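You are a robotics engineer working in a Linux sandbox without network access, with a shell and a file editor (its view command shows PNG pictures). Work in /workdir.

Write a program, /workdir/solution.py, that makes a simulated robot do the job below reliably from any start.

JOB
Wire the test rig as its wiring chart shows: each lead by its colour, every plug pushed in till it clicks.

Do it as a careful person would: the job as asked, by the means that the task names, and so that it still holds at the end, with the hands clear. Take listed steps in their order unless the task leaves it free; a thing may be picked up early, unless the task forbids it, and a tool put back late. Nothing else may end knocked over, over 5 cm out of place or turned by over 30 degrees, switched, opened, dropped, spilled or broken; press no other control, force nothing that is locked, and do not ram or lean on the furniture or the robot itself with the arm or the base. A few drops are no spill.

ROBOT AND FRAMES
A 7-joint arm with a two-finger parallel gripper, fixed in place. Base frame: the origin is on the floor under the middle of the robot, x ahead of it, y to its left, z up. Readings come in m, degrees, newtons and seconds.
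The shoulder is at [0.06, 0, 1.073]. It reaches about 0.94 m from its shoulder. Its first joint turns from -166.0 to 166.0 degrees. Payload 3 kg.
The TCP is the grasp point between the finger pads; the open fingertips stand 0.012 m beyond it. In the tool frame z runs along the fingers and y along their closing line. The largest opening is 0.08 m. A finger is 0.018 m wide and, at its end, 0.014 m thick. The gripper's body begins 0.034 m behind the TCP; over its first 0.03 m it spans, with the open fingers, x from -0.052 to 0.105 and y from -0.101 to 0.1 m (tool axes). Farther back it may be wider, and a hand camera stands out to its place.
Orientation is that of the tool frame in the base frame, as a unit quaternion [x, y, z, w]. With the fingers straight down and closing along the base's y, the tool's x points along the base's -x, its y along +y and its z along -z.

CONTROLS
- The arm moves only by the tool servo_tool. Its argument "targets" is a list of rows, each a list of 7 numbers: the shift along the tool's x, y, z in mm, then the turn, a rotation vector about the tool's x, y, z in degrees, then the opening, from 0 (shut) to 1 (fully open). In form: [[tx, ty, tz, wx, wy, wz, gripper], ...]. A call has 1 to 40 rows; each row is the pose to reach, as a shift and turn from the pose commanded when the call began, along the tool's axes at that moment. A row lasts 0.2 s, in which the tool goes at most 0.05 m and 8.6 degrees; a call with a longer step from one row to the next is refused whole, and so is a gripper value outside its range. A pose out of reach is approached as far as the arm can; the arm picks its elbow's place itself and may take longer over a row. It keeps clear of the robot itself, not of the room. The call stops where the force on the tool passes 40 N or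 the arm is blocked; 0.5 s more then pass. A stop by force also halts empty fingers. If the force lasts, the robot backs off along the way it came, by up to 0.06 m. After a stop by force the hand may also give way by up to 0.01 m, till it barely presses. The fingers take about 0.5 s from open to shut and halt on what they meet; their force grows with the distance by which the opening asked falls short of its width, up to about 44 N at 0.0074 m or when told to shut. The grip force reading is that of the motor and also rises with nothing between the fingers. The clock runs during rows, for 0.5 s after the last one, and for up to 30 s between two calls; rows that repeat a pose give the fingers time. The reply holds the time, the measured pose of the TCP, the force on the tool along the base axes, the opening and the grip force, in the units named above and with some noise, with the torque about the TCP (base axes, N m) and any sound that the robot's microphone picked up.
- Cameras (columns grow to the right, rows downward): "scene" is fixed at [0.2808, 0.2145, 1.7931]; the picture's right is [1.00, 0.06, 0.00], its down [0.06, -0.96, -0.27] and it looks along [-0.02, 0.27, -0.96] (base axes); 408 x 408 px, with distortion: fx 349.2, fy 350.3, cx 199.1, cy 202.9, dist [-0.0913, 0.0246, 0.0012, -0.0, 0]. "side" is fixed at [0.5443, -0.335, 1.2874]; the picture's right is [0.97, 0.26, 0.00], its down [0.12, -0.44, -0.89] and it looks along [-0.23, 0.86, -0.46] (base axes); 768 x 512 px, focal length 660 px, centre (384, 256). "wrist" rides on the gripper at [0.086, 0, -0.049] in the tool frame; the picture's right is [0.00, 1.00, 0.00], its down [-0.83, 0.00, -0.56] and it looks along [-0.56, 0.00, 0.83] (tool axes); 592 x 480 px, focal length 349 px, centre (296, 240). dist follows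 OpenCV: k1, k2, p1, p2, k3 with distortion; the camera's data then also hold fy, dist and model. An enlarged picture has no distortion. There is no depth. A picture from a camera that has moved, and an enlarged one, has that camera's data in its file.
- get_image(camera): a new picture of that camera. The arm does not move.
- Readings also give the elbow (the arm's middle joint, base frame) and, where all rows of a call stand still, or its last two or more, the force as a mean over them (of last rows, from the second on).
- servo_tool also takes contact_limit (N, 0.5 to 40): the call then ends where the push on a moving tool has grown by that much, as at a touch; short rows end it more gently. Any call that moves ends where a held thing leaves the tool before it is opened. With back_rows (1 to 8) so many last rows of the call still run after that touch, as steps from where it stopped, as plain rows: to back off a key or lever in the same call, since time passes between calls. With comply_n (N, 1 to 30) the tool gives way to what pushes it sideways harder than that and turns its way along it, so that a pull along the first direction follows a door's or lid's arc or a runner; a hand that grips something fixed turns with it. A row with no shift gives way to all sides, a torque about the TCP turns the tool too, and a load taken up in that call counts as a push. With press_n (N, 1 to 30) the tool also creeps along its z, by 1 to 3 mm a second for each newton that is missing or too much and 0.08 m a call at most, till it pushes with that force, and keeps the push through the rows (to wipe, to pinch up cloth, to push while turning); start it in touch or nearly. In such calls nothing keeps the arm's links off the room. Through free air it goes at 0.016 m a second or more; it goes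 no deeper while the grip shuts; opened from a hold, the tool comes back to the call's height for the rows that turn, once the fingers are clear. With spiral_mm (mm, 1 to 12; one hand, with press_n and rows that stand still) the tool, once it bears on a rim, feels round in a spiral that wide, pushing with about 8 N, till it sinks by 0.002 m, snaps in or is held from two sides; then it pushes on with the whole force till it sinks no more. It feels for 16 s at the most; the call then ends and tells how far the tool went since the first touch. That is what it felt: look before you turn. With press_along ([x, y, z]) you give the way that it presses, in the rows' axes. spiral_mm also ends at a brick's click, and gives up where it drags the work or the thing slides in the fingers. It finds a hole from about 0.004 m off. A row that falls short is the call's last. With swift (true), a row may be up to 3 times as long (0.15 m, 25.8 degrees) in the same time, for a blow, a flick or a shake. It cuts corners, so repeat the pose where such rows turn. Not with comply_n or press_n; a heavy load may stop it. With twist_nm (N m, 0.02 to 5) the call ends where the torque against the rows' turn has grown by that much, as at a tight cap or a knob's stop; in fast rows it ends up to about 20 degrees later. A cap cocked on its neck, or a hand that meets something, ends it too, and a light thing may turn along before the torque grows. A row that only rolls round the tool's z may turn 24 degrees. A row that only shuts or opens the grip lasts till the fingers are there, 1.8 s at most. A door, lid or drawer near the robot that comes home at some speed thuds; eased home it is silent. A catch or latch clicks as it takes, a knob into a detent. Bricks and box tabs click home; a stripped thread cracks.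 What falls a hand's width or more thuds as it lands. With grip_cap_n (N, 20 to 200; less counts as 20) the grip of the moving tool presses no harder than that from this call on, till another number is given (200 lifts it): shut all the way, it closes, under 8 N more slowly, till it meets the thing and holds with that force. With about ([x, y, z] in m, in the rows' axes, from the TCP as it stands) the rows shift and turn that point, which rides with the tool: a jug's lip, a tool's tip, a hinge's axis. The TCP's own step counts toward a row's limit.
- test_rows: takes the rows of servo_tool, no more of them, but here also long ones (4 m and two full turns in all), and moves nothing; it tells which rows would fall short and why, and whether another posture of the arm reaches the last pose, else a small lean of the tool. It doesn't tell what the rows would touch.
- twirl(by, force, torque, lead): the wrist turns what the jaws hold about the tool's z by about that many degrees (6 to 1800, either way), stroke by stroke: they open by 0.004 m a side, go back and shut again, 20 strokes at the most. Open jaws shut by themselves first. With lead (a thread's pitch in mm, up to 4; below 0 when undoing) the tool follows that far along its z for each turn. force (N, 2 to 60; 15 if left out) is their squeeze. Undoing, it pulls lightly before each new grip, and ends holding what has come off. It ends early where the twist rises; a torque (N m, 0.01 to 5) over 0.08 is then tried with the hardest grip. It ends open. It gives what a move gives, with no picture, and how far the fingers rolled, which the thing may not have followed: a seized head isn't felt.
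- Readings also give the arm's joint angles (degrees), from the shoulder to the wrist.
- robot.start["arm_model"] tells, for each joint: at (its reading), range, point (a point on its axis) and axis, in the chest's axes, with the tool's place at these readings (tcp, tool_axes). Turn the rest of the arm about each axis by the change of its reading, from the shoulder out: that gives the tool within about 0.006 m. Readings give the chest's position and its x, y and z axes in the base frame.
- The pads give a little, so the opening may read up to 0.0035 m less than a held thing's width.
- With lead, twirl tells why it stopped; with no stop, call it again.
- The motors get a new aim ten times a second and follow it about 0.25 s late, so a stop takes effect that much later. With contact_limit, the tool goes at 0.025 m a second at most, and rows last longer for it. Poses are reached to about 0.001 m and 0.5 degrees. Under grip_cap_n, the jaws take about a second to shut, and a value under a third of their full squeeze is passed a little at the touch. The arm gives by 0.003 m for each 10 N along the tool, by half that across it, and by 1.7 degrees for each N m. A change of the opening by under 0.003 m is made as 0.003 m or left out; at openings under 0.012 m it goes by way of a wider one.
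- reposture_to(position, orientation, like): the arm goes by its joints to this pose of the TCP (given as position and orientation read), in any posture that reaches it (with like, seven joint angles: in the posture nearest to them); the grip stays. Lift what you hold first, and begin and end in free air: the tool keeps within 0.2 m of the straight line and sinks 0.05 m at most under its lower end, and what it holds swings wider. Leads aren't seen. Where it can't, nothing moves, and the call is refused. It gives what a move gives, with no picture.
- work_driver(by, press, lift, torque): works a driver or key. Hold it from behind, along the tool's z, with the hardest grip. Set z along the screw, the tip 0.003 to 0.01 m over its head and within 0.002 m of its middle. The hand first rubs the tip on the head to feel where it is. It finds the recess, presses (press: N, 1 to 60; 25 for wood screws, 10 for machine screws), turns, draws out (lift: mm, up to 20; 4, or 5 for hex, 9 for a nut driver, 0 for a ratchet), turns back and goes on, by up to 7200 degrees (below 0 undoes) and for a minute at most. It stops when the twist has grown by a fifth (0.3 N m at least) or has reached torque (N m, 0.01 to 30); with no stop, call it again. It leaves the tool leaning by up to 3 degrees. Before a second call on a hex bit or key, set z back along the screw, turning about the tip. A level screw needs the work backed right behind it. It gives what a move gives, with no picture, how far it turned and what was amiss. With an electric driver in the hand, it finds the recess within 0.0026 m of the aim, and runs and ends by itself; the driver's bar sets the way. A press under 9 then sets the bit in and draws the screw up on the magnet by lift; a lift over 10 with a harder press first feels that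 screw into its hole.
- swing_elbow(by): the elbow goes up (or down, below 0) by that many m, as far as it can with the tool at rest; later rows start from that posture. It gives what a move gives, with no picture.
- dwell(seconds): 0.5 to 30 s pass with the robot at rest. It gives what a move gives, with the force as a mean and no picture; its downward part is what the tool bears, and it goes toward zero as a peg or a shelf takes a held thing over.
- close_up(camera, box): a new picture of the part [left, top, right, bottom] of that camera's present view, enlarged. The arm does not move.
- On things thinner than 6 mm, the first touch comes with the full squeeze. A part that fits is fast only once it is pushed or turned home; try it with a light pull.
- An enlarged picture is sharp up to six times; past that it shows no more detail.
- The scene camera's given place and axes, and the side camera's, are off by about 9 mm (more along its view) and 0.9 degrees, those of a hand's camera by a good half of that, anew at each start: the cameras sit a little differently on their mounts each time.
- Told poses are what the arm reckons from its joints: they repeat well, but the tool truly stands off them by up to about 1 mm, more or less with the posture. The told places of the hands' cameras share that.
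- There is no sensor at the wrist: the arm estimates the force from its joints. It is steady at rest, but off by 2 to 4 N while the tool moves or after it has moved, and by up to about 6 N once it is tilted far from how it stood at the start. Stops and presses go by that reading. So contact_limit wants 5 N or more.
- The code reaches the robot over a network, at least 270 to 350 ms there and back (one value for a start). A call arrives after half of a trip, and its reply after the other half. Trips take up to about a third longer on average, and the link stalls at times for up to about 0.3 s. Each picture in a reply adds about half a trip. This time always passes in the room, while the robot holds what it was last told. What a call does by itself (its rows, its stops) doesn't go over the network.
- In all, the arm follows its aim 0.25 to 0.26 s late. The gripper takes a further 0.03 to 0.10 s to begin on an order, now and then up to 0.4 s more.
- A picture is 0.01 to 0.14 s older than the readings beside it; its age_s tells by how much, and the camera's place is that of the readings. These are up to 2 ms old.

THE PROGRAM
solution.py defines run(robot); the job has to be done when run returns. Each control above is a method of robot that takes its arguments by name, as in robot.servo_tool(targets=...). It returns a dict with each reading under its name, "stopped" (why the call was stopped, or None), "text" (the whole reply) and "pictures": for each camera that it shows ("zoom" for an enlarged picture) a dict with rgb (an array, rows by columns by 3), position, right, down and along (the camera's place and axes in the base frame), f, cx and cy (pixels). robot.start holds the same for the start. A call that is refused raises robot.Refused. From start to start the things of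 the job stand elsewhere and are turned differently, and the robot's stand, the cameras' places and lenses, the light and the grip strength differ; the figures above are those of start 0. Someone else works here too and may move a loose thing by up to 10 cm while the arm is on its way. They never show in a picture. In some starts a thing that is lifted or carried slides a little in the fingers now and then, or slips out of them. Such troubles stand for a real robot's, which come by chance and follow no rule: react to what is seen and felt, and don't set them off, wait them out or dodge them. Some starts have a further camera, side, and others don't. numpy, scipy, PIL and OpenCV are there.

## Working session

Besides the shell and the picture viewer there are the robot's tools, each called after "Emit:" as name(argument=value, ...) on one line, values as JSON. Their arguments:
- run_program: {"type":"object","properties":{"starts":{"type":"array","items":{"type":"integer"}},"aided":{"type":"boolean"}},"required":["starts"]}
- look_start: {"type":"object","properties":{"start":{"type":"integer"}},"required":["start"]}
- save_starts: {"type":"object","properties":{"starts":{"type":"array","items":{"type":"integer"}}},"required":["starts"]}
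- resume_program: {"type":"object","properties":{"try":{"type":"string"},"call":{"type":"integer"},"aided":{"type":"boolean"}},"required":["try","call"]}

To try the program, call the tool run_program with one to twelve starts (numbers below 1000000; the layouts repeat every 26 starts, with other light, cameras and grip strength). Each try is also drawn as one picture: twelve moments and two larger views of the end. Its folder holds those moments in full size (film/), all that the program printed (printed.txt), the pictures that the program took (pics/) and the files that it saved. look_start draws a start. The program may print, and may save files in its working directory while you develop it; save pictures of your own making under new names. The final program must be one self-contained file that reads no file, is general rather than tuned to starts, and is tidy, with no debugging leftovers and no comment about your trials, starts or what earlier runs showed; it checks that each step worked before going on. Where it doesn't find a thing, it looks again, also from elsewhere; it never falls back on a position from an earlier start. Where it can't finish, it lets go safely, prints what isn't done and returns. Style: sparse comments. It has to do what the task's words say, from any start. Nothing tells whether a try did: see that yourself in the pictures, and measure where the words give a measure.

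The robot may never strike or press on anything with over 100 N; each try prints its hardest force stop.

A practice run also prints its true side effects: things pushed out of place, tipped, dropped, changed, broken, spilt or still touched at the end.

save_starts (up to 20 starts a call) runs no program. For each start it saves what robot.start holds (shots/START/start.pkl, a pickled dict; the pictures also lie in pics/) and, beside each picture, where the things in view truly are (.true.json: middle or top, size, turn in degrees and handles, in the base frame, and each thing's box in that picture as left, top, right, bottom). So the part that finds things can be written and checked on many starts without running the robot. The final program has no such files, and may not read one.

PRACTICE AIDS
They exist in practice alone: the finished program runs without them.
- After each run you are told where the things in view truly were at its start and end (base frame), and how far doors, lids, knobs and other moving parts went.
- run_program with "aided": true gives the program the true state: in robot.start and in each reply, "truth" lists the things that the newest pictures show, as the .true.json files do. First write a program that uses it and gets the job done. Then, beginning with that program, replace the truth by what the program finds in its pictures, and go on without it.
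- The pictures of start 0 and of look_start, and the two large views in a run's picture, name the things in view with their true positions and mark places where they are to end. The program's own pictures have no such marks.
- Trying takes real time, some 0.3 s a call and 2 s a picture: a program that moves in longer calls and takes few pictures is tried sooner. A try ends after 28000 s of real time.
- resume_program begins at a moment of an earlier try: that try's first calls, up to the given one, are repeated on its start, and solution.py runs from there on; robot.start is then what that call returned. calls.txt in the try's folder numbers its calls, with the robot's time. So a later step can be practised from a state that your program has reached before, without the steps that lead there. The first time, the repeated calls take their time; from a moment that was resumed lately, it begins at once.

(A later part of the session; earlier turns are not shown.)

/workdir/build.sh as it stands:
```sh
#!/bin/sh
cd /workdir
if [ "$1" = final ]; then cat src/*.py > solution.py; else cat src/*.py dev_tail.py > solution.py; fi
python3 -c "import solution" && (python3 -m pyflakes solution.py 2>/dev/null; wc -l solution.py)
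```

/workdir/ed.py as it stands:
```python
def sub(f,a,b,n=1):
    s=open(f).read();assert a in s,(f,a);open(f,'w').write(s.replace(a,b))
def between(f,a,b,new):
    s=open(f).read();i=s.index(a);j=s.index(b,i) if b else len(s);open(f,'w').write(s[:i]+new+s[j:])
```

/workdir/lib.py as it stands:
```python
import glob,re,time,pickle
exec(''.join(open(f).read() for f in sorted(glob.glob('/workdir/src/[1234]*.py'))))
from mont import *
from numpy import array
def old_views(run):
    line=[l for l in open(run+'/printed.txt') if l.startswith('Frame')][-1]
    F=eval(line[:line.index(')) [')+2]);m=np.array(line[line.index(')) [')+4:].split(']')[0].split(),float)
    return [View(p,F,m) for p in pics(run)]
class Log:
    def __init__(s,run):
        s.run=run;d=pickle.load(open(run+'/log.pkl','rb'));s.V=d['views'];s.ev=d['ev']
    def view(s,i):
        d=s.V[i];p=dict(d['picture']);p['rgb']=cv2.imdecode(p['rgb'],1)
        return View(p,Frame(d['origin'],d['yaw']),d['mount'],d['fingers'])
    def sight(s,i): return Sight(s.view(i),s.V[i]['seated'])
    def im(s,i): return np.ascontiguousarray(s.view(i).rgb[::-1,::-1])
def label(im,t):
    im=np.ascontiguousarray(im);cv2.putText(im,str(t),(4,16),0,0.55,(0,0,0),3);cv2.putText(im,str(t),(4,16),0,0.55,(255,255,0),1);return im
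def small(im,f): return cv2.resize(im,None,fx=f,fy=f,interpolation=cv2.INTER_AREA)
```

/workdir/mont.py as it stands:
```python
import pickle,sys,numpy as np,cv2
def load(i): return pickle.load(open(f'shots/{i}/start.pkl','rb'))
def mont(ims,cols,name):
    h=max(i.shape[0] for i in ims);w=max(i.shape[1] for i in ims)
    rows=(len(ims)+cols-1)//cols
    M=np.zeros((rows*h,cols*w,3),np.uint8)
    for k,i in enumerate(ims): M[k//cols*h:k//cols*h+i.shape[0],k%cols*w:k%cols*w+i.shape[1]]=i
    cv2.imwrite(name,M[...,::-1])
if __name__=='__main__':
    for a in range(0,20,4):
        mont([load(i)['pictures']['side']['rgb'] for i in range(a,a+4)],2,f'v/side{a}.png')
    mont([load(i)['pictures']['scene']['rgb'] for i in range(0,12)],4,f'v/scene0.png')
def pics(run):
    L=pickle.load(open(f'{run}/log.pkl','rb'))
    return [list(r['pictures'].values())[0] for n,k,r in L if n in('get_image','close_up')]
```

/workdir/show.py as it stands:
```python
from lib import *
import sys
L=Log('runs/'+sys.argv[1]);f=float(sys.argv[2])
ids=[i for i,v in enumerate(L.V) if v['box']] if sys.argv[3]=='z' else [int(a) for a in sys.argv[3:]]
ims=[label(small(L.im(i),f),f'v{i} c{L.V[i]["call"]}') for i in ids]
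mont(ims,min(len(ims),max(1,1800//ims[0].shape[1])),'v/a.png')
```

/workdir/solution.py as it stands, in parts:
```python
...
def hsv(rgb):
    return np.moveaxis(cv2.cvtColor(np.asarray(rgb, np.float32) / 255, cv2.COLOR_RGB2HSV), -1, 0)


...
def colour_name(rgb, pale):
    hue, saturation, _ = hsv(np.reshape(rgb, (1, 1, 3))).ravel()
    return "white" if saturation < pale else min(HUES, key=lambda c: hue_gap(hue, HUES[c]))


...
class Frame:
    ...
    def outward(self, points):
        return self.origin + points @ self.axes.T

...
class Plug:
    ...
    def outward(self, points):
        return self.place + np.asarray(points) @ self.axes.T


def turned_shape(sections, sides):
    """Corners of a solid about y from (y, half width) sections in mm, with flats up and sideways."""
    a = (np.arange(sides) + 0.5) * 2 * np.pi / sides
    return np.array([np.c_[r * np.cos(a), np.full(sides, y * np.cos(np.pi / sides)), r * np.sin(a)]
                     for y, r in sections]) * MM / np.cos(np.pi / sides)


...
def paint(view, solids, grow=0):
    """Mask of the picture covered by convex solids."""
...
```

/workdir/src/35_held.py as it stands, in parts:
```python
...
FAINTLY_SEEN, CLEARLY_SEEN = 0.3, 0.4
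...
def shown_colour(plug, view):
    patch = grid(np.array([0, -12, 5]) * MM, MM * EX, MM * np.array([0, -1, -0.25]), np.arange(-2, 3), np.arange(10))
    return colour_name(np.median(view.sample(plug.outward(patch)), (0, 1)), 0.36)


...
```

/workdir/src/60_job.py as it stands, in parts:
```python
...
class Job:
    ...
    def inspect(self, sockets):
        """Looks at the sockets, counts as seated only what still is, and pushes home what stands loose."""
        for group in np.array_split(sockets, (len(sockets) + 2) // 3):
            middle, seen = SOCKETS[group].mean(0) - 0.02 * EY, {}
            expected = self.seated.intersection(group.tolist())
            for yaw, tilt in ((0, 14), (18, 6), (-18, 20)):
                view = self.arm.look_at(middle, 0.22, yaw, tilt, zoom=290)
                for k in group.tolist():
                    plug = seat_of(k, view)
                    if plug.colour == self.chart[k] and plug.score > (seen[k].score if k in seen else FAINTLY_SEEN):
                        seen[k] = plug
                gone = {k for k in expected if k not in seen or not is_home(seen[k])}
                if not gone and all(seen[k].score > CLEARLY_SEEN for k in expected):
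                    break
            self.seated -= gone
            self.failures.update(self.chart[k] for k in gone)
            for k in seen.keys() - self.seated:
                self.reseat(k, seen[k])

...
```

```bash
cd /workdir && python3 show.py 017_start119 0.75 102 103 105 106 107 116 117 113; cat src/35_held.py; cat t11.py
```

```text
# ---------------------------------------------------------------- the plug in the hand

def plug_edges():
    """Points along the edges of a plug that show from behind and above, with the way that each edge runs."""
    front, waist, back, end = turned_shape([(13, 6.5), (-11, 6.5), (-14, 4.65), (-24, 2.7)], 8)
    lines = [(ring[k - 1], ring[k]) for ring in (front, front, waist, back, end) for k in (1, 2, 3)]
    lines += [(ring[k - 1], ring[k]) for ring in (waist, waist, back) for k in (0, 4)]
    lines += [(front[k], waist[k]) for k in (1, 2)] + [(waist[k], back[k]) for k in range(4)]
    lines += [(waist[k], (waist[k] + waist[j]) / 2) for k, j in ((4, 5), (7, 6))]
    lines += [np.array([[side * 3.9, -15, 0], [side * 2.7, -24, 0]]) * MM for side in (-1, 1)]
    return np.array([(a + t * (b - a), unit(b - a)) for a, b in lines for t in (0.2, 0.5, 0.8)]).transpose(1, 0, 2)


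EDGE_POINTS, EDGE_RUNS = plug_edges()
ROLLS = (-18, -9, 0, 9, 18)
FAINTLY_SEEN, CLEARLY_SEEN = 0.3, 0.4


class Edges:
    """Tells how strongly a picture shows the edges of a plug that is in or before a socket."""

    def __init__(self, view, socket):
        self.view = view
        image = cv2.GaussianBlur(np.sqrt(view.rgb.astype(np.float32) + 10), (0, 0), 1.3)
        gx, gy = (cv2.Sobel(image, -1, *d) / 8 for d in ((1, 0), (0, 1)))
        across = np.array([np.linalg.norm(gy * np.cos(a) - gx * np.sin(a), axis=2) for a in np.arange(8) * np.pi / 8])
        edge = np.maximum(across - 1.5 * np.roll(across, 4, 0) - 0.015, 0)
        edge = edge / (edge + 0.15) * np.where(paint(view, turned_shape([(0, 9.6)], 16) + SOCKETS[socket]), 0.5, 1)
        self.soft, self.sharp = (ndimage.gaussian_filter(edge, (0, blur, blur)) for blur in (2.8, 0.8))

    def strength(self, maps, plug, roll, shifts=np.zeros((1, 3))):
        places, onward = (plug.outward(p @ turn("y", roll)) for p in (EDGE_POINTS, EDGE_POINTS + MM * EDGE_RUNS))
        run = self.view.project(onward) - self.view.project(places)
        direction = (np.arctan2(run[:, 1], run[:, 0]) * 8 / np.pi).round() % 8
        u, v = np.moveaxis(self.view.project(places + shifts[:, None]), -1, 0)
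        return ndimage.map_coordinates(maps, [direction + 0 * u, v, u], order=int(len(shifts) == 1)).mean(1)


def shown_colour(plug, view):
    patch = grid(np.array([0, -12, 5]) * MM, MM * EX, MM * np.array([0, -1, -0.25]), np.arange(-2, 3), np.arange(10))
    return colour_name(np.median(view.sample(plug.outward(patch)), (0, 1)), 0.36)


def fit_held(guess, view, socket):
    """The plug between the fingers, from its edges in an enlarged picture."""
    edges = Edges(view, socket)
    side, sight = guess.axes[:, 0], unit(guess.place - view.eye)
    basis = np.array([side, sight, np.cross(side, sight)]) * MM

    def posed(q):
        return Plug(guess.colour, guess.place + q[:3] @ basis, guess.yaw + q[3], guess.pitch + q[4])

    def misfit(q, maps):
        unlikely = 0.0005 * q[3] ** 2 + 0.003 * abs(q[1]) + 0.001 * abs(q[4])
        return unlikely - edges.strength(maps, posed(q), q[5])[0]

    shifts, starts, fits = np.mgrid[-1.5:1.6:0.5, -10:11:5, -9:9:0.4].reshape(3, -1).T, [], []
    for pitch, roll in itertools.product(np.arange(-30, 31, 2.5), ROLLS):
        scores = edges.strength(edges.soft, replace(guess, pitch=guess.pitch + pitch), roll, shifts @ basis)
        starts.append((scores.max(), *shifts[scores.argmax()], 0, pitch, roll))
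    for _, *q in sorted(starts)[-6:]:
        for maps in (edges.soft, edges.sharp):
            simplex = q + np.r_[np.zeros((1, 6)), np.diag([0.25, 2, 0.25, 1.5, 1.5, 4])]
            fit = minimize(misfit, q, (maps,), "Nelder-Mead", options={"initial_simplex": simplex, "xatol": 0.05})
            q = fit.x
        fits.append(fit)
    best = min(fits, key=lambda f: f.fun)
    plug = posed(best.x)
    return replace(plug, colour=shown_colour(plug, view), score=-float(best.fun))


def seat_of(socket, view):
    """The plug in a socket as the picture shows it: straight and more or less deep, or hanging askew by its pin."""
    edges = Edges(view, socket)

    def best(yaw, pitch, rolls, shifts):
        plug = Plug("", SOCKETS[socket], yaw, pitch)
        shifts = (shifts.reshape(3, -1).T * MM - BODY_HALF * EY) @ plug.axes.T
        scores = np.max([edges.strength(edges.sharp, plug, roll, shifts) for roll in rolls], 0)
        return replace(plug, place=plug.place + shifts[scores.argmax()], score=float(scores.max()))

    fits = [best(0, 0, ROLLS, np.mgrid[-2:2.1:0.25, -12:3:0.25, 0:1])]
    if fits[0].score < CLEARLY_SEEN:
        fits += [best(yaw, pitch, (-15, 0, 15), np.mgrid[-1:1.1:0.5, -13:-3.9:0.5, 0:1])
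                 for yaw in range(-33, 34, 3) for pitch in range(0, 25, 4)]
    plug = max(fits, key=lambda p: p.score)
    return replace(plug, colour=shown_colour(plug, view))


def is_home(plug):
    return plug.yaw == plug.pitch == 0 and plug.place[1] > -BODY_HALF - 0.0028


from lib import *
import sys
patch = grid(np.array([0, -12, 5]) * MM, MM * EX, MM * np.array([0, -1, -0.25]), np.arange(-2, 3), np.arange(10))
chart='blue yellow blue yellow white green orange white green orange red red'.split()
D={}
for r in sorted(sum([glob.glob(f'runs/{a}_*') for a in sys.argv[1:]],[])):
    L=Log(r)
    for e in L.ev:
        if e[0] in('fit_held','seat_of') and e[3][1]['score']>0.38:
            k=e[2][2] if e[0]=='fit_held' else e[2][0]
            p=Plug(**e[3][1]);c=np.median(L.view(e[2][1][1]).sample(p.outward(patch)),(0,1))
            h,s,v=hsv(c.reshape(1,1,3)).ravel()
            D.setdefault((chart[k],e[0]),[]).append(((h+60)%360-60,s,v))
for k in sorted(D):
    a=np.array(D[k]);print(k,len(a),a.min(0).round(2),a.max(0).round(2))
```

View /workdir/v/a.png

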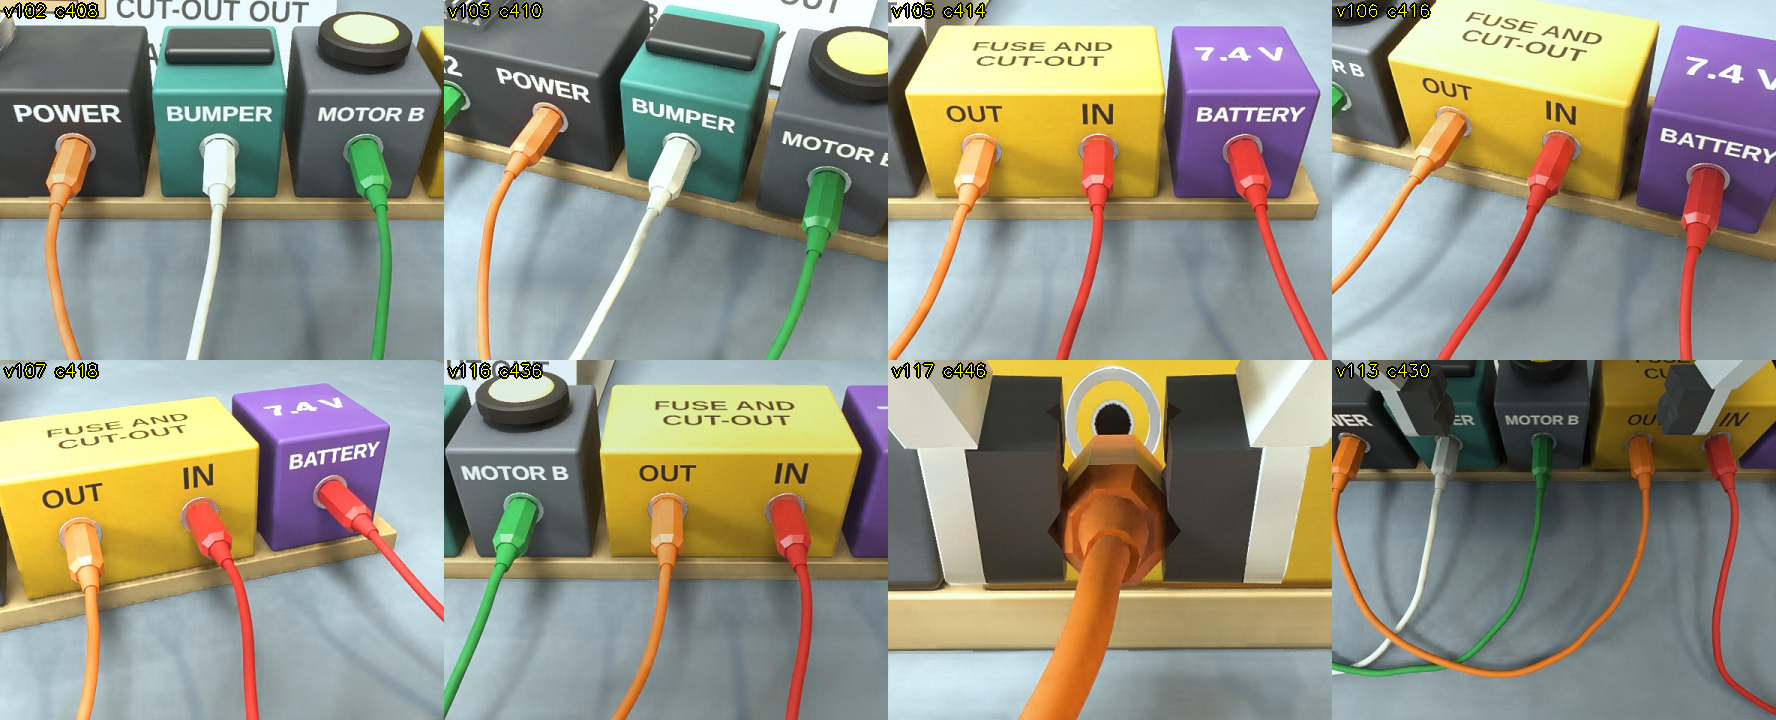

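```bash
cd /workdir && sed -n '/^def colour_name/,/^$/p;/^def hsv/,/^$/p;/^def paint/,/^$/p;/^def turned_shape/,/^$/p;/^HUE/p;/^BODY/p;/^BOOT/p' solution.py; cat > t11.py <<'E'
from lib import *
import sys
chart='blue yellow blue yellow white green orange white green orange red red'.split()
D={};E=[]
for r in sorted(sum([glob.glob(f'runs/{a}_*') for a in sys.argv[1:]],[])):
    L=Log(r)
    for e in L.ev:
        if e[0] not in('fit_held','seat_of'): continue
        k=e[2][2] if e[0]=='fit_held' else e[2][0]
        p=Plug(**e[3][1]);i=e[2][1][1]
        if e[0]=='seat_of' and k not in L.V[i]['seated']:
            E.append((round(p.score,2),r[5:],i,k));continue
        if p.score<0.3: continue
        v=L.view(i)
        px=v.rgb[paint(v,[p.outward(turned_shape([(3,4.5),(-11,4.5),(-24,1.5)],8).reshape(-1,3))])].astype(float)
        s=np.ptp(px,axis=1)/(px.max(1)+20)
        c=np.median(px[s>=np.median(s)],0)
        h,s,v=hsv(c.reshape(1,1,3)).ravel()
        D.setdefault((chart[k],e[0]),[]).append(((h+60)%360-60,s,v,p.score))
np.set_printoptions(suppress=True)
for k in sorted(D):
    a=np.array(D[k]);print(k,len(a),a.min(0).round(2),a.max(0).round(2))
print(len(E),sorted(E)[::-1][:12])
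E
python3 t11.py 011 013 015 017
```

```text
HUES = {"red": 1, "orange": 22, "yellow": 46, "green": 130, "blue": 222}
BODY_HALF, BODY_RADIUS = 0.014, 0.0065
def hsv(rgb):
    return np.moveaxis(cv2.cvtColor(np.asarray(rgb, np.float32) / 255, cv2.COLOR_RGB2HSV), -1, 0)

def colour_name(rgb, pale):
    hue, saturation, _ = hsv(np.reshape(rgb, (1, 1, 3))).ravel()
    return "white" if saturation < pale else min(HUES, key=lambda c: hue_gap(hue, HUES[c]))

def turned_shape(sections, sides):
    """Corners of a solid about y from (y, half width) sections in mm, with flats up and sideways."""
    a = (np.arange(sides) + 0.5) * 2 * np.pi / sides
    return np.array([np.c_[r * np.cos(a), np.full(sides, y * np.cos(np.pi / sides)), r * np.sin(a)]
                     for y, r in sections]) * MM / np.cos(np.pi / sides)

BODY = turned_shape([(14, 5.8), (13, 6.6), (-11.2, 6.6), (-14, 4.7)], 16).reshape(-1, 3)
BOOT = turned_shape([(-14, 3.8), (-24, 2.6)], 16).reshape(-1, 3)
def paint(view, solids, grow=0):
    """Mask of the picture covered by convex solids."""
    mask = np.zeros(view.rgb.shape[:2], np.uint8)
    for points in solids:
        if ((points - view.eye) @ view.axes[:, 2]).min() > 0.01:
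            cv2.fillConvexPoly(mask, cv2.convexHull(view.project(points).round().astype(np.int32)), 1)
    return cv2.dilate(mask, cv2.getStructuringElement(cv2.MORPH_ELLIPSE, (2 * grow + 1,) * 2)) > 0

('blue', 'fit_held') 56 [220.68   0.66   0.17   0.36] [225.     0.77   0.65   0.66]
('blue', 'seat_of') 54 [215.2    0.67   0.61   0.42] [223.22   0.75   1.     0.54]
('green', 'fit_held') 55 [118.42   0.56   0.24   0.35] [133.2    0.65   0.47   0.62]
('green', 'seat_of') 81 [119.06   0.55   0.44   0.41] [134.5    0.65   0.81   0.56]
('orange', 'fit_held') 62 [21.03  0.82  0.41  0.42] [25.35  0.92  0.78  0.7 ]
('orange', 'seat_of') 88 [24.06  0.45  0.82  0.35] [34.21  0.94  1.    0.59]
('red', 'fit_held') 60 [2.05 0.78 0.33 0.42] [6.19 0.85 0.69 0.67]
('red', 'seat_of') 86 [1.76 0.7  0.61 0.37] [7.16 0.87 1.   0.55]
('white', 'fit_held') 65 [27.69  0.01  0.29  0.33] [150.     0.32   0.62   0.72]
('white', 'seat_of') 81 [0.   0.   0.64 0.37] [195.     0.26   1.     0.51]
('yellow', 'fit_held') 60 [41.34  0.85  0.4   0.43] [50.46  0.93  0.76  0.71]
('yellow', 'seat_of') 63 [43.74  0.65  0.69  0.4 ] [59.64  0.91  1.    0.59]
41 [(0.49, '017_start119', 134, 9), (0.49, '017_start119', 116, 9), (0.2, '017_start117', 75, 6), (0.2, '017_start117', 55, 6), (0.19, '017_start117', 184, 6), (0.19, '017_start117', 172, 6), (0.19, '017_start117', 163, 6), (0.19, '017_start117', 154, 6), (0.19, '017_start117', 148, 6), (0.19, '017_start117', 143, 6), (0.19, '017_start117', 138, 6), (0.19, '017_start117', 133, 6)]
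```

```bash
cd /workdir && python3 - <<'E'
from ed import *
sub('t11.py','''        c=np.median(px[s>=np.median(s)],0)
        h,s,v=hsv(c.reshape(1,1,3)).ravel()
''','''        h,s1,v=hsv(np.median(px[s>=np.percentile(s,80)],0).reshape(1,1,3)).ravel()
        _,s,v=hsv(np.median(px[s>=np.percentile(s,20)],0).reshape(1,1,3)).ravel();v=s1
''')
E
python3 t11.py 011 013 015 017 | grep -E "orange|white|yellow|green"
```

```text
('green', 'fit_held') 55 [116.67   0.53   0.57   0.35] [133.93   0.64   0.67   0.62]
('green', 'seat_of') 81 [113.33   0.53   0.59   0.41] [134.85   0.65   0.67   0.56]
('orange', 'fit_held') 62 [21.29  0.81  0.84  0.42] [25.89  0.91  0.94  0.7 ]
('orange', 'seat_of') 88 [23.27  0.41  0.69  0.35] [28.72  0.92  0.96  0.59]
('white', 'fit_held') 65 [26.67  0.01  0.12  0.33] [60.    0.29  0.36  0.72]
('white', 'seat_of') 81 [24.71  0.    0.01  0.37] [192.     0.23   0.27   0.51]
('yellow', 'fit_held') 60 [41.43  0.84  0.87  0.43] [50.37  0.92  0.96  0.71]
('yellow', 'seat_of') 63 [43.72  0.59  0.72  0.4 ] [56.07  0.88  0.95  0.59]
```

```bash
cd /workdir && python3 - <<'E'
from ed import *
between('src/35_held.py','def shown_colour','def fit_held','''def shown_colour(plug, view):
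    """The colour of the plug's most vivid part, since glare bleaches the rest."""
    core = turned_shape([(3, 4.5), (-11, 4.5), (-24, 1.5)], 8).reshape(-1, 3)
    pixels = view.rgb[paint(view, [plug.outward(core)])].astype(float)
    if not len(pixels):
        return None
    vivid = np.ptp(pixels, axis=1) / (pixels.max(1) + 20)
    return colour_name(np.median(pixels[vivid >= np.percentile(vivid, 80)], 0), 0.47)


''')
sub('src/60_job.py','''                    if plug.colour == self.chart[k] and plug.score > (seen[k].score if k in seen else FAINTLY_SEEN):
''','''                    least = FAINTLY_SEEN if plug.colour == self.chart[k] else CLEARLY_SEEN
                    if plug.score > max(least, seen[k].score if k in seen else 0):
''')
E
./build.sh; grep -n "colour_name(" solution.py; sed -n '/^class Sight/,/^def /p' solution.py
```

```text
1438 solution.py
74:def colour_name(rgb, pale):
297:        colours.append(colour_name(255 * sheet[stub].mean(0)[(s * v)[stub].mean(0).argmax()], 0.25))
611:    return colour_name(np.median(pixels[vivid >= np.percentile(vivid, 80)], 0), 0.47)
class Sight:
    """A view of the table in front of the rig, with a map for each lead of how surely a pixel belongs to it."""

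    def __init__(self, view, seated=()):
        self.view = view
        rgb = cv2.GaussianBlur(view.rgb, (0, 0), 0.7)
        self.places = table_places(view)
        x, y, _ = np.moveaxis(self.places, -1, 0)
        usable = (np.abs(x - RIG_MIDDLE) < 0.6) & (y > -0.34) & (y < -0.005) & ~paint(view, view.fingers, 8)
        usable &= ~paint(view, [np.r_[BODY, BOOT] + SOCKETS[k] - BODY_HALF * EY for k in seated], 2)
        sure = usable & (y > -0.2) & (np.abs(x - RIG_MIDDLE) < 0.4)
        self.valid = table_mask(rgb, usable, sure) if sure.any() else sure
        maps = {colour: vivid_map(rgb, colour) for colour in HUES}
        weight = self.valid.astype(np.float32)
        around = cv2.blur(rgb[..., 0] * weight, (121, 121)) / np.maximum(cv2.blur(weight, (121, 121)), 1e-4)
        window = min(int(0.025 * view.f[0] / view.eye[2]), 58) * 2 + 1
        table = cv2.medianBlur(np.where(self.valid, rgb[..., 0], np.clip(around, 0, 255)).astype(np.uint8), window)
        maps["white"] = ramp((rgb[..., 0] + 8.0) / (table + 8.0), 1.14, 1.38) * ramp(hsv(rgb)[1], 0.34, 0.26)
        maps["white"] *= 1 - cv2.dilate(np.maximum(maps["yellow"], maps["orange"]), np.ones((3, 3), np.uint8))
        self.maps = {colour: (m * self.valid).astype(np.float32) for colour, m in maps.items()}

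    def lead(self, colour):
        return ndimage.binary_erosion(self.maps[colour] > 0.5)

    def bare_spot(self, near):
        """The place round this one that is farthest from all leads."""
        room = ndimage.distance_transform_edt(self.valid & ~np.any([self.lead(c) for c in PIN], 0))
        room *= (np.abs(self.places - near) < [0.1, 0.05, 1]).all(2)
        return self.places[np.unravel_index(room.argmax(), room.shape)]


def pick(image, pixels, order=1):
```

Emit:
run_program(starts=[208,209,210,211,212,213,214,215,221,223])

```text
start 208: the program ran to its end; ended at 798 s after 376 calls; force stops 0; side effects: none; picture: runs/019_start208/film.png
truly, at the start (base frame, m): blue lead middle [0.121, 0.631, 0.743]; blue plug middle [0.122, 0.732, 0.746], turned -16.0 degrees; blue plug middle [0.172, 0.718, 0.746], turned -16.0 degrees; yellow lead middle [0.228, 0.485, 0.743]; yellow plug middle [0.224, 0.577, 0.746], turned -17.0 degrees; yellow plug middle [0.286, 0.583, 0.746], turned -23.0 degrees; white lead middle [0.244, 0.477, 0.745]; white plug middle [0.316, 0.548, 0.747], turned -61.0 degrees; white plug middle [0.34, 0.512, 0.746], turned -56.0 degrees; green lead middle [0.335, 0.389, 0.743]; green plug middle [0.407, 0.46, 0.746], turned -59.0 degrees; green plug middle [0.433, 0.415, 0.746], turned -62.0 degrees; orange lead middle [0.423, 0.343, 0.743]; orange plug middle [0.506, 0.402, 0.746], turned -70.0 degrees; orange plug middle [0.522, 0.353, 0.746], turned -70.0 degrees; red lead middle [0.52, 0.24, 0.743]
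truly, at the end (base frame, m): blue lead middle [0.175, 0.656, 0.762]; blue plug middle [0.196, 0.767, 0.782], turned -45.0 degrees; blue plug middle [0.286, 0.677, 0.782], turned -45.0 degrees; yellow lead middle [0.215, 0.615, 0.763]; yellow plug middle [0.243, 0.723, 0.782], turned -45.0 degrees; yellow plug middle [0.325, 0.641, 0.782], turned -45.0 degrees; white lead middle [0.356, 0.48, 0.762]; white plug middle [0.362, 0.604, 0.782], turned -45.0 degrees; white plug middle [0.48, 0.486, 0.782], turned -45.0 degrees; green lead middle [0.412, 0.432, 0.761]; green plug middle [0.397, 0.566, 0.782], turned -45.0 degrees; green plug middle [0.524, 0.439, 0.782], turned -45.0 degrees; orange lead middle [0.435, 0.408, 0.763]; orange plug middle [0.433, 0.529, 0.782], turned -45.0 degrees; orange plug middle [0.569, 0.394, 0.782], turned -46.0 degrees; red lead middle [0.561, 0.268, 0.762]
seated 12 tows {} fails cpu 77 real 865

start 209: the program ran to its end; ended at 910 s after 420 calls; force stops 0; side effects: none; picture: runs/019_start209/film.png
truly, at the start (base frame, m): blue lead middle [0.059, 0.701, 0.743]; blue plug middle [0.138, 0.764, 0.746], turned -66.0 degrees; blue plug middle [0.158, 0.716, 0.746], turned -66.0 degrees; yellow lead middle [0.186, 0.515, 0.744]; yellow plug middle [0.23, 0.609, 0.746], turned -38.0 degrees; yellow plug middle [0.269, 0.575, 0.746], turned -40.0 degrees; white lead middle [0.235, 0.453, 0.744]; white plug middle [0.308, 0.522, 0.747], turned -61.0 degrees; white plug middle [0.337, 0.479, 0.746], turned -62.0 degrees; green lead middle [0.343, 0.369, 0.743]; green plug middle [0.38, 0.462, 0.746], turned -37.0 degrees; green plug middle [0.422, 0.431, 0.746], turned -37.0 degrees; orange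 lead middle [0.457, 0.276, 0.743]; orange plug middle [0.498, 0.368, 0.746], turned -39.0 degrees; orange plug middle [0.539, 0.335, 0.746], turned -39.0 degrees; red lead middle [0.532, 0.172, 0.743]
truly, at the end (base frame, m): blue lead middle [0.176, 0.655, 0.763]; blue plug middle [0.196, 0.767, 0.782], turned -45.0 degrees; blue plug middle [0.286, 0.677, 0.782], turned -45.0 degrees; yellow lead middle [0.248, 0.599, 0.766]; yellow plug middle [0.243, 0.723, 0.782], turned -45.0 degrees; yellow plug middle [0.325, 0.641, 0.782], turned -45.0 degrees; white lead middle [0.348, 0.495, 0.76]; white plug middle [0.361, 0.605, 0.782], turned -45.0 degrees; white plug middle [0.48, 0.486, 0.782], turned -46.0 degrees; green lead middle [0.399, 0.44, 0.761]; green plug middle [0.397, 0.566, 0.782], turned -45.0 degrees; green plug middle [0.524, 0.439, 0.782], turned -45.0 degrees; orange lead middle [0.44, 0.4, 0.764]; orange plug middle [0.433, 0.529, 0.782], turned -45.0 degrees; orange plug middle [0.569, 0.394, 0.782], turned -45.0 degrees; red lead middle [0.562, 0.267, 0.762]
seated 12 tows {} fails cpu 84 real 1040

start 210: the program ran to its end; ended at 906 s after 410 calls; force stops 0; side effects: none; picture: runs/019_start210/film.png
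truly, at the start (base frame, m): blue lead middle [0.028, 0.596, 0.742]; blue plug middle [0.047, 0.695, 0.746], turned -26.0 degrees; blue plug middle [0.094, 0.672, 0.746], turned -26.0 degrees; yellow lead middle [0.138, 0.565, 0.743]; yellow plug middle [0.193, 0.652, 0.746], turned -47.0 degrees; yellow plug middle [0.229, 0.614, 0.746], turned -47.0 degrees; white lead middle [0.192, 0.478, 0.743]; white plug middle [0.26, 0.556, 0.746], turned -56.0 degrees; white plug middle [0.289, 0.513, 0.746], turned -56.0 degrees; green lead middle [0.3, 0.465, 0.743]; green plug middle [0.367, 0.546, 0.746], turned -62.0 degrees; green plug middle [0.391, 0.5, 0.746], turned -62.0 degrees; orange lead middle [0.416, 0.352, 0.743]; orange plug middle [0.432, 0.452, 0.746], turned -24.0 degrees; orange plug middle [0.48, 0.43, 0.746], turned -24.0 degrees; red lead middle [0.43, 0.193, 0.742]
truly, at the end (base frame, m): blue lead middle [0.136, 0.695, 0.764]; blue plug middle [0.16, 0.802, 0.782], turned -45.0 degrees; blue plug middle [0.251, 0.712, 0.783], turned -46.0 degrees; yellow lead middle [0.18, 0.65, 0.761]; yellow plug middle [0.207, 0.759, 0.782], turned -45.0 degrees; yellow plug middle [0.289, 0.677, 0.782], turned -45.0 degrees; white lead middle [0.321, 0.515, 0.763]; white plug middle [0.326, 0.64, 0.782], turned -45.0 degrees; white plug middle [0.445, 0.521, 0.782], turned -45.0 degrees; green lead middle [0.371, 0.47, 0.762]; green plug middle [0.361, 0.601, 0.782], turned -44.0 degrees; green plug middle [0.488, 0.474, 0.782], turned -45.0 degrees; orange lead middle [0.405, 0.435, 0.763]; orange plug middle [0.398, 0.565, 0.782], turned -45.0 degrees; orange plug middle [0.534, 0.429, 0.782], turned -45.0 degrees; red lead middle [0.526, 0.303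, 0.762]
seated 12 tows {} fails w4@212 cpu 91 real 969

start 211: the program ran to its end; ended at 725 s after 339 calls; force stops 0; side effects: none; picture: runs/019_start211/film.png
truly, at the start (base frame, m): blue lead middle [0.045, 0.622, 0.743]; blue plug middle [0.103, 0.706, 0.746], turned -45.0 degrees; blue plug middle [0.127, 0.671, 0.746], turned -43.0 degrees; yellow lead middle [0.154, 0.607, 0.743]; yellow plug middle [0.214, 0.69, 0.746], turned -52.0 degrees; yellow plug middle [0.248, 0.651, 0.746], turned -49.0 degrees; white lead middle [0.236, 0.434, 0.743]; white plug middle [0.313, 0.502, 0.746], turned -63.0 degrees; white plug middle [0.336, 0.456, 0.746], turned -63.0 degrees; green lead middle [0.388, 0.371, 0.743]; green plug middle [0.433, 0.461, 0.746], turned -42.0 degrees; green plug middle [0.472, 0.426, 0.746], turned -42.0 degrees; orange lead middle [0.471, 0.27, 0.743]; orange plug middle [0.482, 0.37, 0.746], turned -21.0 degrees; orange plug middle [0.53, 0.351, 0.746], turned -21.0 degrees; red lead middle [0.478, 0.143, 0.742]
truly, at the end (base frame, m): blue lead middle [0.175, 0.655, 0.765]; blue plug middle [0.196, 0.767, 0.783], turned -45.0 degrees; blue plug middle [0.286, 0.677, 0.782], turned -45.0 degrees; yellow lead middle [0.215, 0.615, 0.761]; yellow plug middle [0.243, 0.723, 0.782], turned -45.0 degrees; yellow plug middle [0.325, 0.641, 0.782], turned -45.0 degrees; white lead middle [0.356, 0.48, 0.762]; white plug middle [0.361, 0.604, 0.782], turned -45.0 degrees; white plug middle [0.48, 0.486, 0.782], turned -45.0 degrees; green lead middle [0.412, 0.432, 0.761]; green plug middle [0.397, 0.566, 0.782], turned -45.0 degrees; green plug middle [0.524, 0.439, 0.782], turned -45.0 degrees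; orange lead middle [0.434, 0.409, 0.763]; orange plug middle [0.433, 0.529, 0.782], turned -45.0 degrees; orange plug middle [0.569, 0.394, 0.782], turned -46.0 degrees; red lead middle [0.561, 0.268, 0.762]
seated 12 tows {} fails cpu 71 real 791

start 212: the program ran to its end; ended at 881 s after 384 calls; force stops 0; side effects: none; picture: runs/019_start212/film.png
truly, at the start (base frame, m): blue lead middle [0.634, 0.139, 0.737]; blue plug middle [0.702, 0.065, 0.747], turned -152.0 degrees; blue plug middle [0.657, 0.041, 0.747], turned -152.0 degrees; yellow lead middle [0.681, -0.013, 0.743]; yellow plug middle [0.77, -0.073, 0.746], turned -162.0 degrees; yellow plug middle [0.72, -0.089, 0.746], turned -162.0 degrees; white lead middle [0.501, -0.178, 0.745]; white plug middle [0.603, -0.178, 0.747], turned -102.0 degrees; white plug middle [0.591, -0.231, 0.747], turned -105.0 degrees; green lead middle [0.507, -0.184, 0.744]; green plug middle [0.543, -0.284, 0.746], turned -174.0 degrees; green plug middle [0.481, -0.278, 0.747], turned -178.0 degrees; orange lead middle [0.387, -0.297, 0.743]; orange plug middle [0.455, -0.372, 0.746], turned -153.0 degrees; orange plug middle [0.409, -0.395, 0.746], turned -153.0 degrees; red lead middle [0.221, -0.365, 0.743]
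truly, at the end (base frame, m): blue lead middle [0.726, -0.033, 0.764]; blue plug middle [0.838, -0.054, 0.782], turned -135.0 degrees; blue plug middle [0.747, -0.144, 0.782], turned -135.0 degrees; yellow lead middle [0.671, -0.098, 0.762]; yellow plug middle [0.794, -0.101, 0.782], turned -135.0 degrees; yellow plug middle [0.712, -0.183, 0.782], turned -135.0 degrees; white lead middle [0.553, -0.214, 0.76]; white plug middle [0.675, -0.22, 0.782], turned -135.0 degrees; white plug middle [0.557, -0.338, 0.782], turned -135.0 degrees; green lead middle [0.508, -0.269, 0.789]; green plug middle [0.51, -0.382, 0.782], turned 45.0 degrees; green plug middle [0.637, -0.255, 0.782], turned -134.0 degrees; orange lead middle [0.471, -0.299, 0.763]; orange plug middle [0.6, -0.292, 0.782], turned -135.0 degrees; orange plug middle [0.465, -0.427, 0.782], turned -135.0 degrees; red lead middle [0.339, -0.42, 0.762]
seated 12 tows {} fails cpu 80 real 977

start 213: the program ran to its end; ended at 753 s after 341 calls; force stops 0; side effects: none; picture: runs/019_start213/film.png
truly, at the start (base frame, m): blue lead middle [0.06, 0.567, 0.742]; blue plug middle [0.105, 0.658, 0.746], turned -41.0 degrees; blue plug middle [0.144, 0.624, 0.746], turned -41.0 degrees; yellow lead middle [0.184, 0.518, 0.743]; yellow plug middle [0.212, 0.616, 0.746], turned -29.0 degrees; yellow plug middle [0.257, 0.591, 0.746], turned -32.0 degrees; white lead middle [0.278, 0.481, 0.743]; white plug middle [0.359, 0.544, 0.746], turned -67.0 degrees; white plug middle [0.379, 0.496, 0.746], turned -67.0 degrees; green lead middle [0.39, 0.339, 0.743]; green plug middle [0.421, 0.435, 0.746], turned -33.0 degrees; green plug middle [0.465, 0.407, 0.746], turned -33.0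 degrees; orange lead middle [0.453, 0.218, 0.744]; orange plug middle [0.453, 0.319, 0.746], turned -14.0 degrees; orange plug middle [0.503, 0.306, 0.747], turned -15.0 degrees; red lead middle [0.517, 0.247, 0.743]
truly, at the end (base frame, m): blue lead middle [0.174, 0.656, 0.763]; blue plug middle [0.196, 0.767, 0.782], turned -45.0 degrees; blue plug middle [0.286, 0.677, 0.781], turned -47.0 degrees; yellow lead middle [0.215, 0.614, 0.761]; yellow plug middle [0.243, 0.723, 0.782], turned -45.0 degrees; yellow plug middle [0.324, 0.641, 0.782], turned -45.0 degrees; white lead middle [0.356, 0.481, 0.761]; white plug middle [0.362, 0.604, 0.782], turned -45.0 degrees; white plug middle [0.48, 0.486, 0.782], turned -45.0 degrees; green lead middle [0.4, 0.439, 0.763]; green plug middle [0.397, 0.566, 0.782], turned -45.0 degrees; green plug middle [0.524, 0.439, 0.782], turned -45.0 degrees; orange lead middle [0.44, 0.4, 0.765]; orange plug middle [0.433, 0.529, 0.782], turned -45.0 degrees; orange plug middle [0.569, 0.394, 0.782], turned -45.0 degrees; red lead middle [0.56, 0.268, 0.772]
seated 12 tows {} fails cpu 71 real 831

start 214: the program ran to its end; ended at 69 s after 42 calls; force stops 0; side effects: none; picture: runs/019_start214/film.png
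truly, at the start (base frame, m): blue lead middle [0.754, 0.059, 0.743]; blue plug middle [0.818, -0.019, 0.746], turned -156.0 degrees; blue plug middle [0.771, -0.04, 0.746], turned -156.0 degrees; yellow lead middle [0.649, 0.019, 0.743]; yellow plug middle [0.711, -0.063, 0.746], turned -158.0 degrees; yellow plug middle [0.663, -0.083, 0.746], turned -158.0 degrees; white lead middle [0.558, -0.111, 0.743]; white plug middle [0.649, -0.159, 0.746], turned -133.0 degrees; white plug middle [0.614, -0.197, 0.746], turned -133.0 degrees; green lead middle [0.473, -0.168, 0.743]; green plug middle [0.518, -0.258, 0.746], turned -168.0 degrees; green plug middle [0.467, -0.269, 0.746], turned -168.0 degrees; orange lead middle [0.307, -0.305, 0.744]; orange plug middle [0.408, -0.324, 0.746], turned -111.0 degrees; orange plug middle [0.39, -0.343, 0.747], turned -98.0 degrees; red lead middle [0.264, -0.381, 0.744]
truly, at the end (base frame, m): blue lead middle [0.754, 0.059, 0.743]; blue plug middle [0.818, -0.019, 0.746], turned -156.0 degrees; blue plug middle [0.771, -0.04, 0.746], turned -156.0 degrees; yellow lead middle [0.649, 0.019, 0.743]; yellow plug middle [0.711, -0.063, 0.746], turned -158.0 degrees; yellow plug middle [0.663, -0.083, 0.746], turned -158.0 degrees; white lead middle [0.558, -0.111, 0.743]; white plug middle [0.649, -0.159, 0.746], turned -133.0 degrees; white plug middle [0.614, -0.197, 0.746], turned -133.0 degrees; green lead middle [0.473, -0.168, 0.743]; green plug middle [0.518, -0.258, 0.746], turned -168.0 degrees; green plug middle [0.467, -0.269, 0.746], turned -168.0 degrees; orange lead middle [0.307, -0.305, 0.744]; orange plug middle [0.408, -0.324, 0.746], turned -111.0 degrees; orange plug middle [0.39, -0.343, 0.747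], turned -98.0 degrees; red lead middle [0.264, -0.381, 0.744]
Not done: the sockets weren't found; open sockets, from the left: 1 (blue), 2 (yellow), 3 (blue), 4 (yellow), 5 (white), 6 (green), 7 (orange), 8 (white), 9 (green), 10 (orange), 11 (red), 12 (red)
seated 0 tows {} fails cpu 3 real 54

start 215: the program ran to its end; ended at 789 s after 361 calls; force stops 0; side effects: none; picture: runs/019_start215/film.png
truly, at the start (base frame, m): blue lead middle [-0.007, 0.751, 0.743]; blue plug middle [0.085, 0.793, 0.746], turned -81.0 degrees; blue plug middle [0.093, 0.741, 0.746], turned -81.0 degrees; yellow lead middle [0.117, 0.552, 0.744]; yellow plug middle [0.182, 0.628, 0.746], turned -56.0 degrees; yellow plug middle [0.218, 0.586, 0.747], turned -59.0 degrees; white lead middle [0.216, 0.555, 0.743]; white plug middle [0.277, 0.637, 0.746], turned -51.0 degrees; white plug middle [0.309, 0.597, 0.746], turned -51.0 degrees; green lead middle [0.308, 0.429, 0.743]; green plug middle [0.332, 0.527, 0.746], turned -29.0 degrees; green plug middle [0.378, 0.502, 0.746], turned -29.0 degrees; orange lead middle [0.349, 0.308, 0.743]; orange plug middle [0.393, 0.399, 0.746], turned -40.0 degrees; orange plug middle [0.432, 0.365, 0.746], turned -40.0 degrees; red lead middle [0.404, 0.183, 0.741]
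truly, at the end (base frame, m): blue lead middle [0.139, 0.69, 0.766]; blue plug middle [0.16, 0.803, 0.782], turned -46.0 degrees; blue plug middle [0.251, 0.712, 0.782], turned -45.0 degrees; yellow lead middle [0.178, 0.652, 0.761]; yellow plug middle [0.207, 0.759, 0.782], turned -45.0 degrees; yellow plug middle [0.289, 0.677, 0.782], turned -44.0 degrees; white lead middle [0.321, 0.515, 0.762]; white plug middle [0.326, 0.64, 0.782], turned -45.0 degrees; white plug middle [0.445, 0.521, 0.782], turned -45.0 degrees; green lead middle [0.363, 0.476, 0.76]; green plug middle [0.361, 0.601, 0.782], turned -45.0 degrees; green plug middle [0.488, 0.474, 0.782], turned -45.0 degrees; orange lead middle [0.407, 0.434, 0.763]; orange plug middle [0.398, 0.565, 0.782], turned -45.0 degrees; orange plug middle [0.534, 0.429, 0.782], turned -45.0 degrees; red lead middle [0.526, 0.303, 0.762]
seated 12 tows {} fails cpu 74 real 898

start 221: the program ran to its end; ended at 902 s after 433 calls; force stops 0; side effects: none; picture: runs/019_start221/film.png
truly, at the start (base frame, m): blue lead middle [0.385, 0.468, 0.743]; blue plug middle [0.486, 0.487, 0.746], turned -94.0 degrees; blue plug middle [0.479, 0.433, 0.747], turned -95.0 degrees; yellow lead middle [0.475, 0.425, 0.743]; yellow plug middle [0.576, 0.443, 0.746], turned -95.0 degrees; yellow plug middle [0.572, 0.391, 0.746], turned -95.0 degrees; white lead middle [0.477, 0.279, 0.743]; white plug middle [0.56, 0.34, 0.746], turned -68.0 degrees; white plug middle [0.579, 0.292, 0.746], turned -68.0 degrees; green lead middle [0.491, 0.179, 0.744]; green plug middle [0.581, 0.223, 0.746], turned -78.0 degrees; green plug middle [0.592, 0.172, 0.746], turned -81.0 degrees; orange lead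 middle [0.497, 0.096, 0.744]; orange plug middle [0.597, 0.095, 0.747], turned -107.0 degrees; orange plug middle [0.585, 0.043, 0.746], turned -105.0 degrees; red lead middle [0.441, -0.06, 0.743]
truly, at the end (base frame, m): blue lead middle [0.537, 0.49, 0.763]; blue plug middle [0.631, 0.554, 0.782], turned -90.0 degrees; blue plug middle [0.631, 0.426, 0.782], turned -90.0 degrees; yellow lead middle [0.536, 0.433, 0.761]; yellow plug middle [0.633, 0.49, 0.782], turned -90.0 degrees; yellow plug middle [0.633, 0.374, 0.782], turned -91.0 degrees; white lead middle [0.541, 0.238, 0.763]; white plug middle [0.633, 0.322, 0.782], turned -90.0 degrees; white plug middle [0.633, 0.154, 0.782], turned -90.0 degrees; green lead middle [0.548, 0.168, 0.765]; green plug middle [0.63, 0.269, 0.782], turned -87.0 degrees; green plug middle [0.631, 0.09, 0.782], turned -90.0 degrees; orange lead middle [0.545, 0.122, 0.76]; orange plug middle [0.631, 0.218, 0.782], turned -90.0 degrees; orange plug middle [0.631, 0.026, 0.782], turned -90.0 degrees; red lead middle [0.536, -0.058, 0.762]
seated 12 tows {} fails b2@326 b2@386 cpu 93 real 1051

start 223: the program ran to its end; ended at 861 s after 394 calls; force stops 0; side effects: none; picture: runs/019_start223/film.png
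truly, at the start (base frame, m): blue lead middle [0.076, 0.648, 0.743]; blue plug middle [0.11, 0.743, 0.746], turned -35.0 degrees; blue plug middle [0.153, 0.713, 0.746], turned -35.0 degrees; yellow lead middle [0.188, 0.578, 0.743]; yellow plug middle [0.232, 0.671, 0.746], turned -40.0 degrees; yellow plug middle [0.272, 0.638, 0.746], turned -40.0 degrees; white lead middle [0.285, 0.44, 0.744]; white plug middle [0.281, 0.542, 0.746], turned -12.0 degrees; white plug middle [0.332, 0.533, 0.747], turned -14.0 degrees; green lead middle [0.333, 0.417, 0.744]; green plug middle [0.399, 0.496, 0.746], turned -53.0 degrees; green plug middle [0.425, 0.452, 0.746], turned -54.0 degrees; orange lead middle [0.404, 0.26, 0.746]; orange plug middle [0.394, 0.361, 0.746], turned -8.0 degrees; orange plug middle [0.445, 0.351, 0.747], turned -11.0 degrees; red lead middle [0.41, 0.242, 0.743]
truly, at the end (base frame, m): blue lead middle [0.148, 0.687, 0.765]; blue plug middle [0.161, 0.802, 0.782], turned -43.0 degrees; blue plug middle [0.251, 0.712, 0.781], turned -46.0 degrees; yellow lead middle [0.18, 0.65, 0.761]; yellow plug middle [0.207, 0.759, 0.782], turned -45.0 degrees; yellow plug middle [0.289, 0.677, 0.782], turned -45.0 degrees; white lead middle [0.322, 0.515, 0.76]; white plug middle [0.326, 0.64, 0.782], turned -45.0 degrees; white plug middle [0.445, 0.521, 0.782], turned -45.0 degrees; green lead middle [0.363, 0.475, 0.762]; green plug middle [0.361, 0.601, 0.782], turned -45.0 degrees; green plug middle [0.488, 0.474, 0.782], turned -46.0 degrees; orange lead middle [0.405, 0.435, 0.765]; orange plug middle [0.398, 0.565, 0.782], turned -45.0 degrees; orange plug middle [0.534, 0.429, 0.782], turned -45.0 degrees; red lead middle [0.526,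 0.303, 0.762]
seated 12 tows {} fails cpu 84 real 981
```

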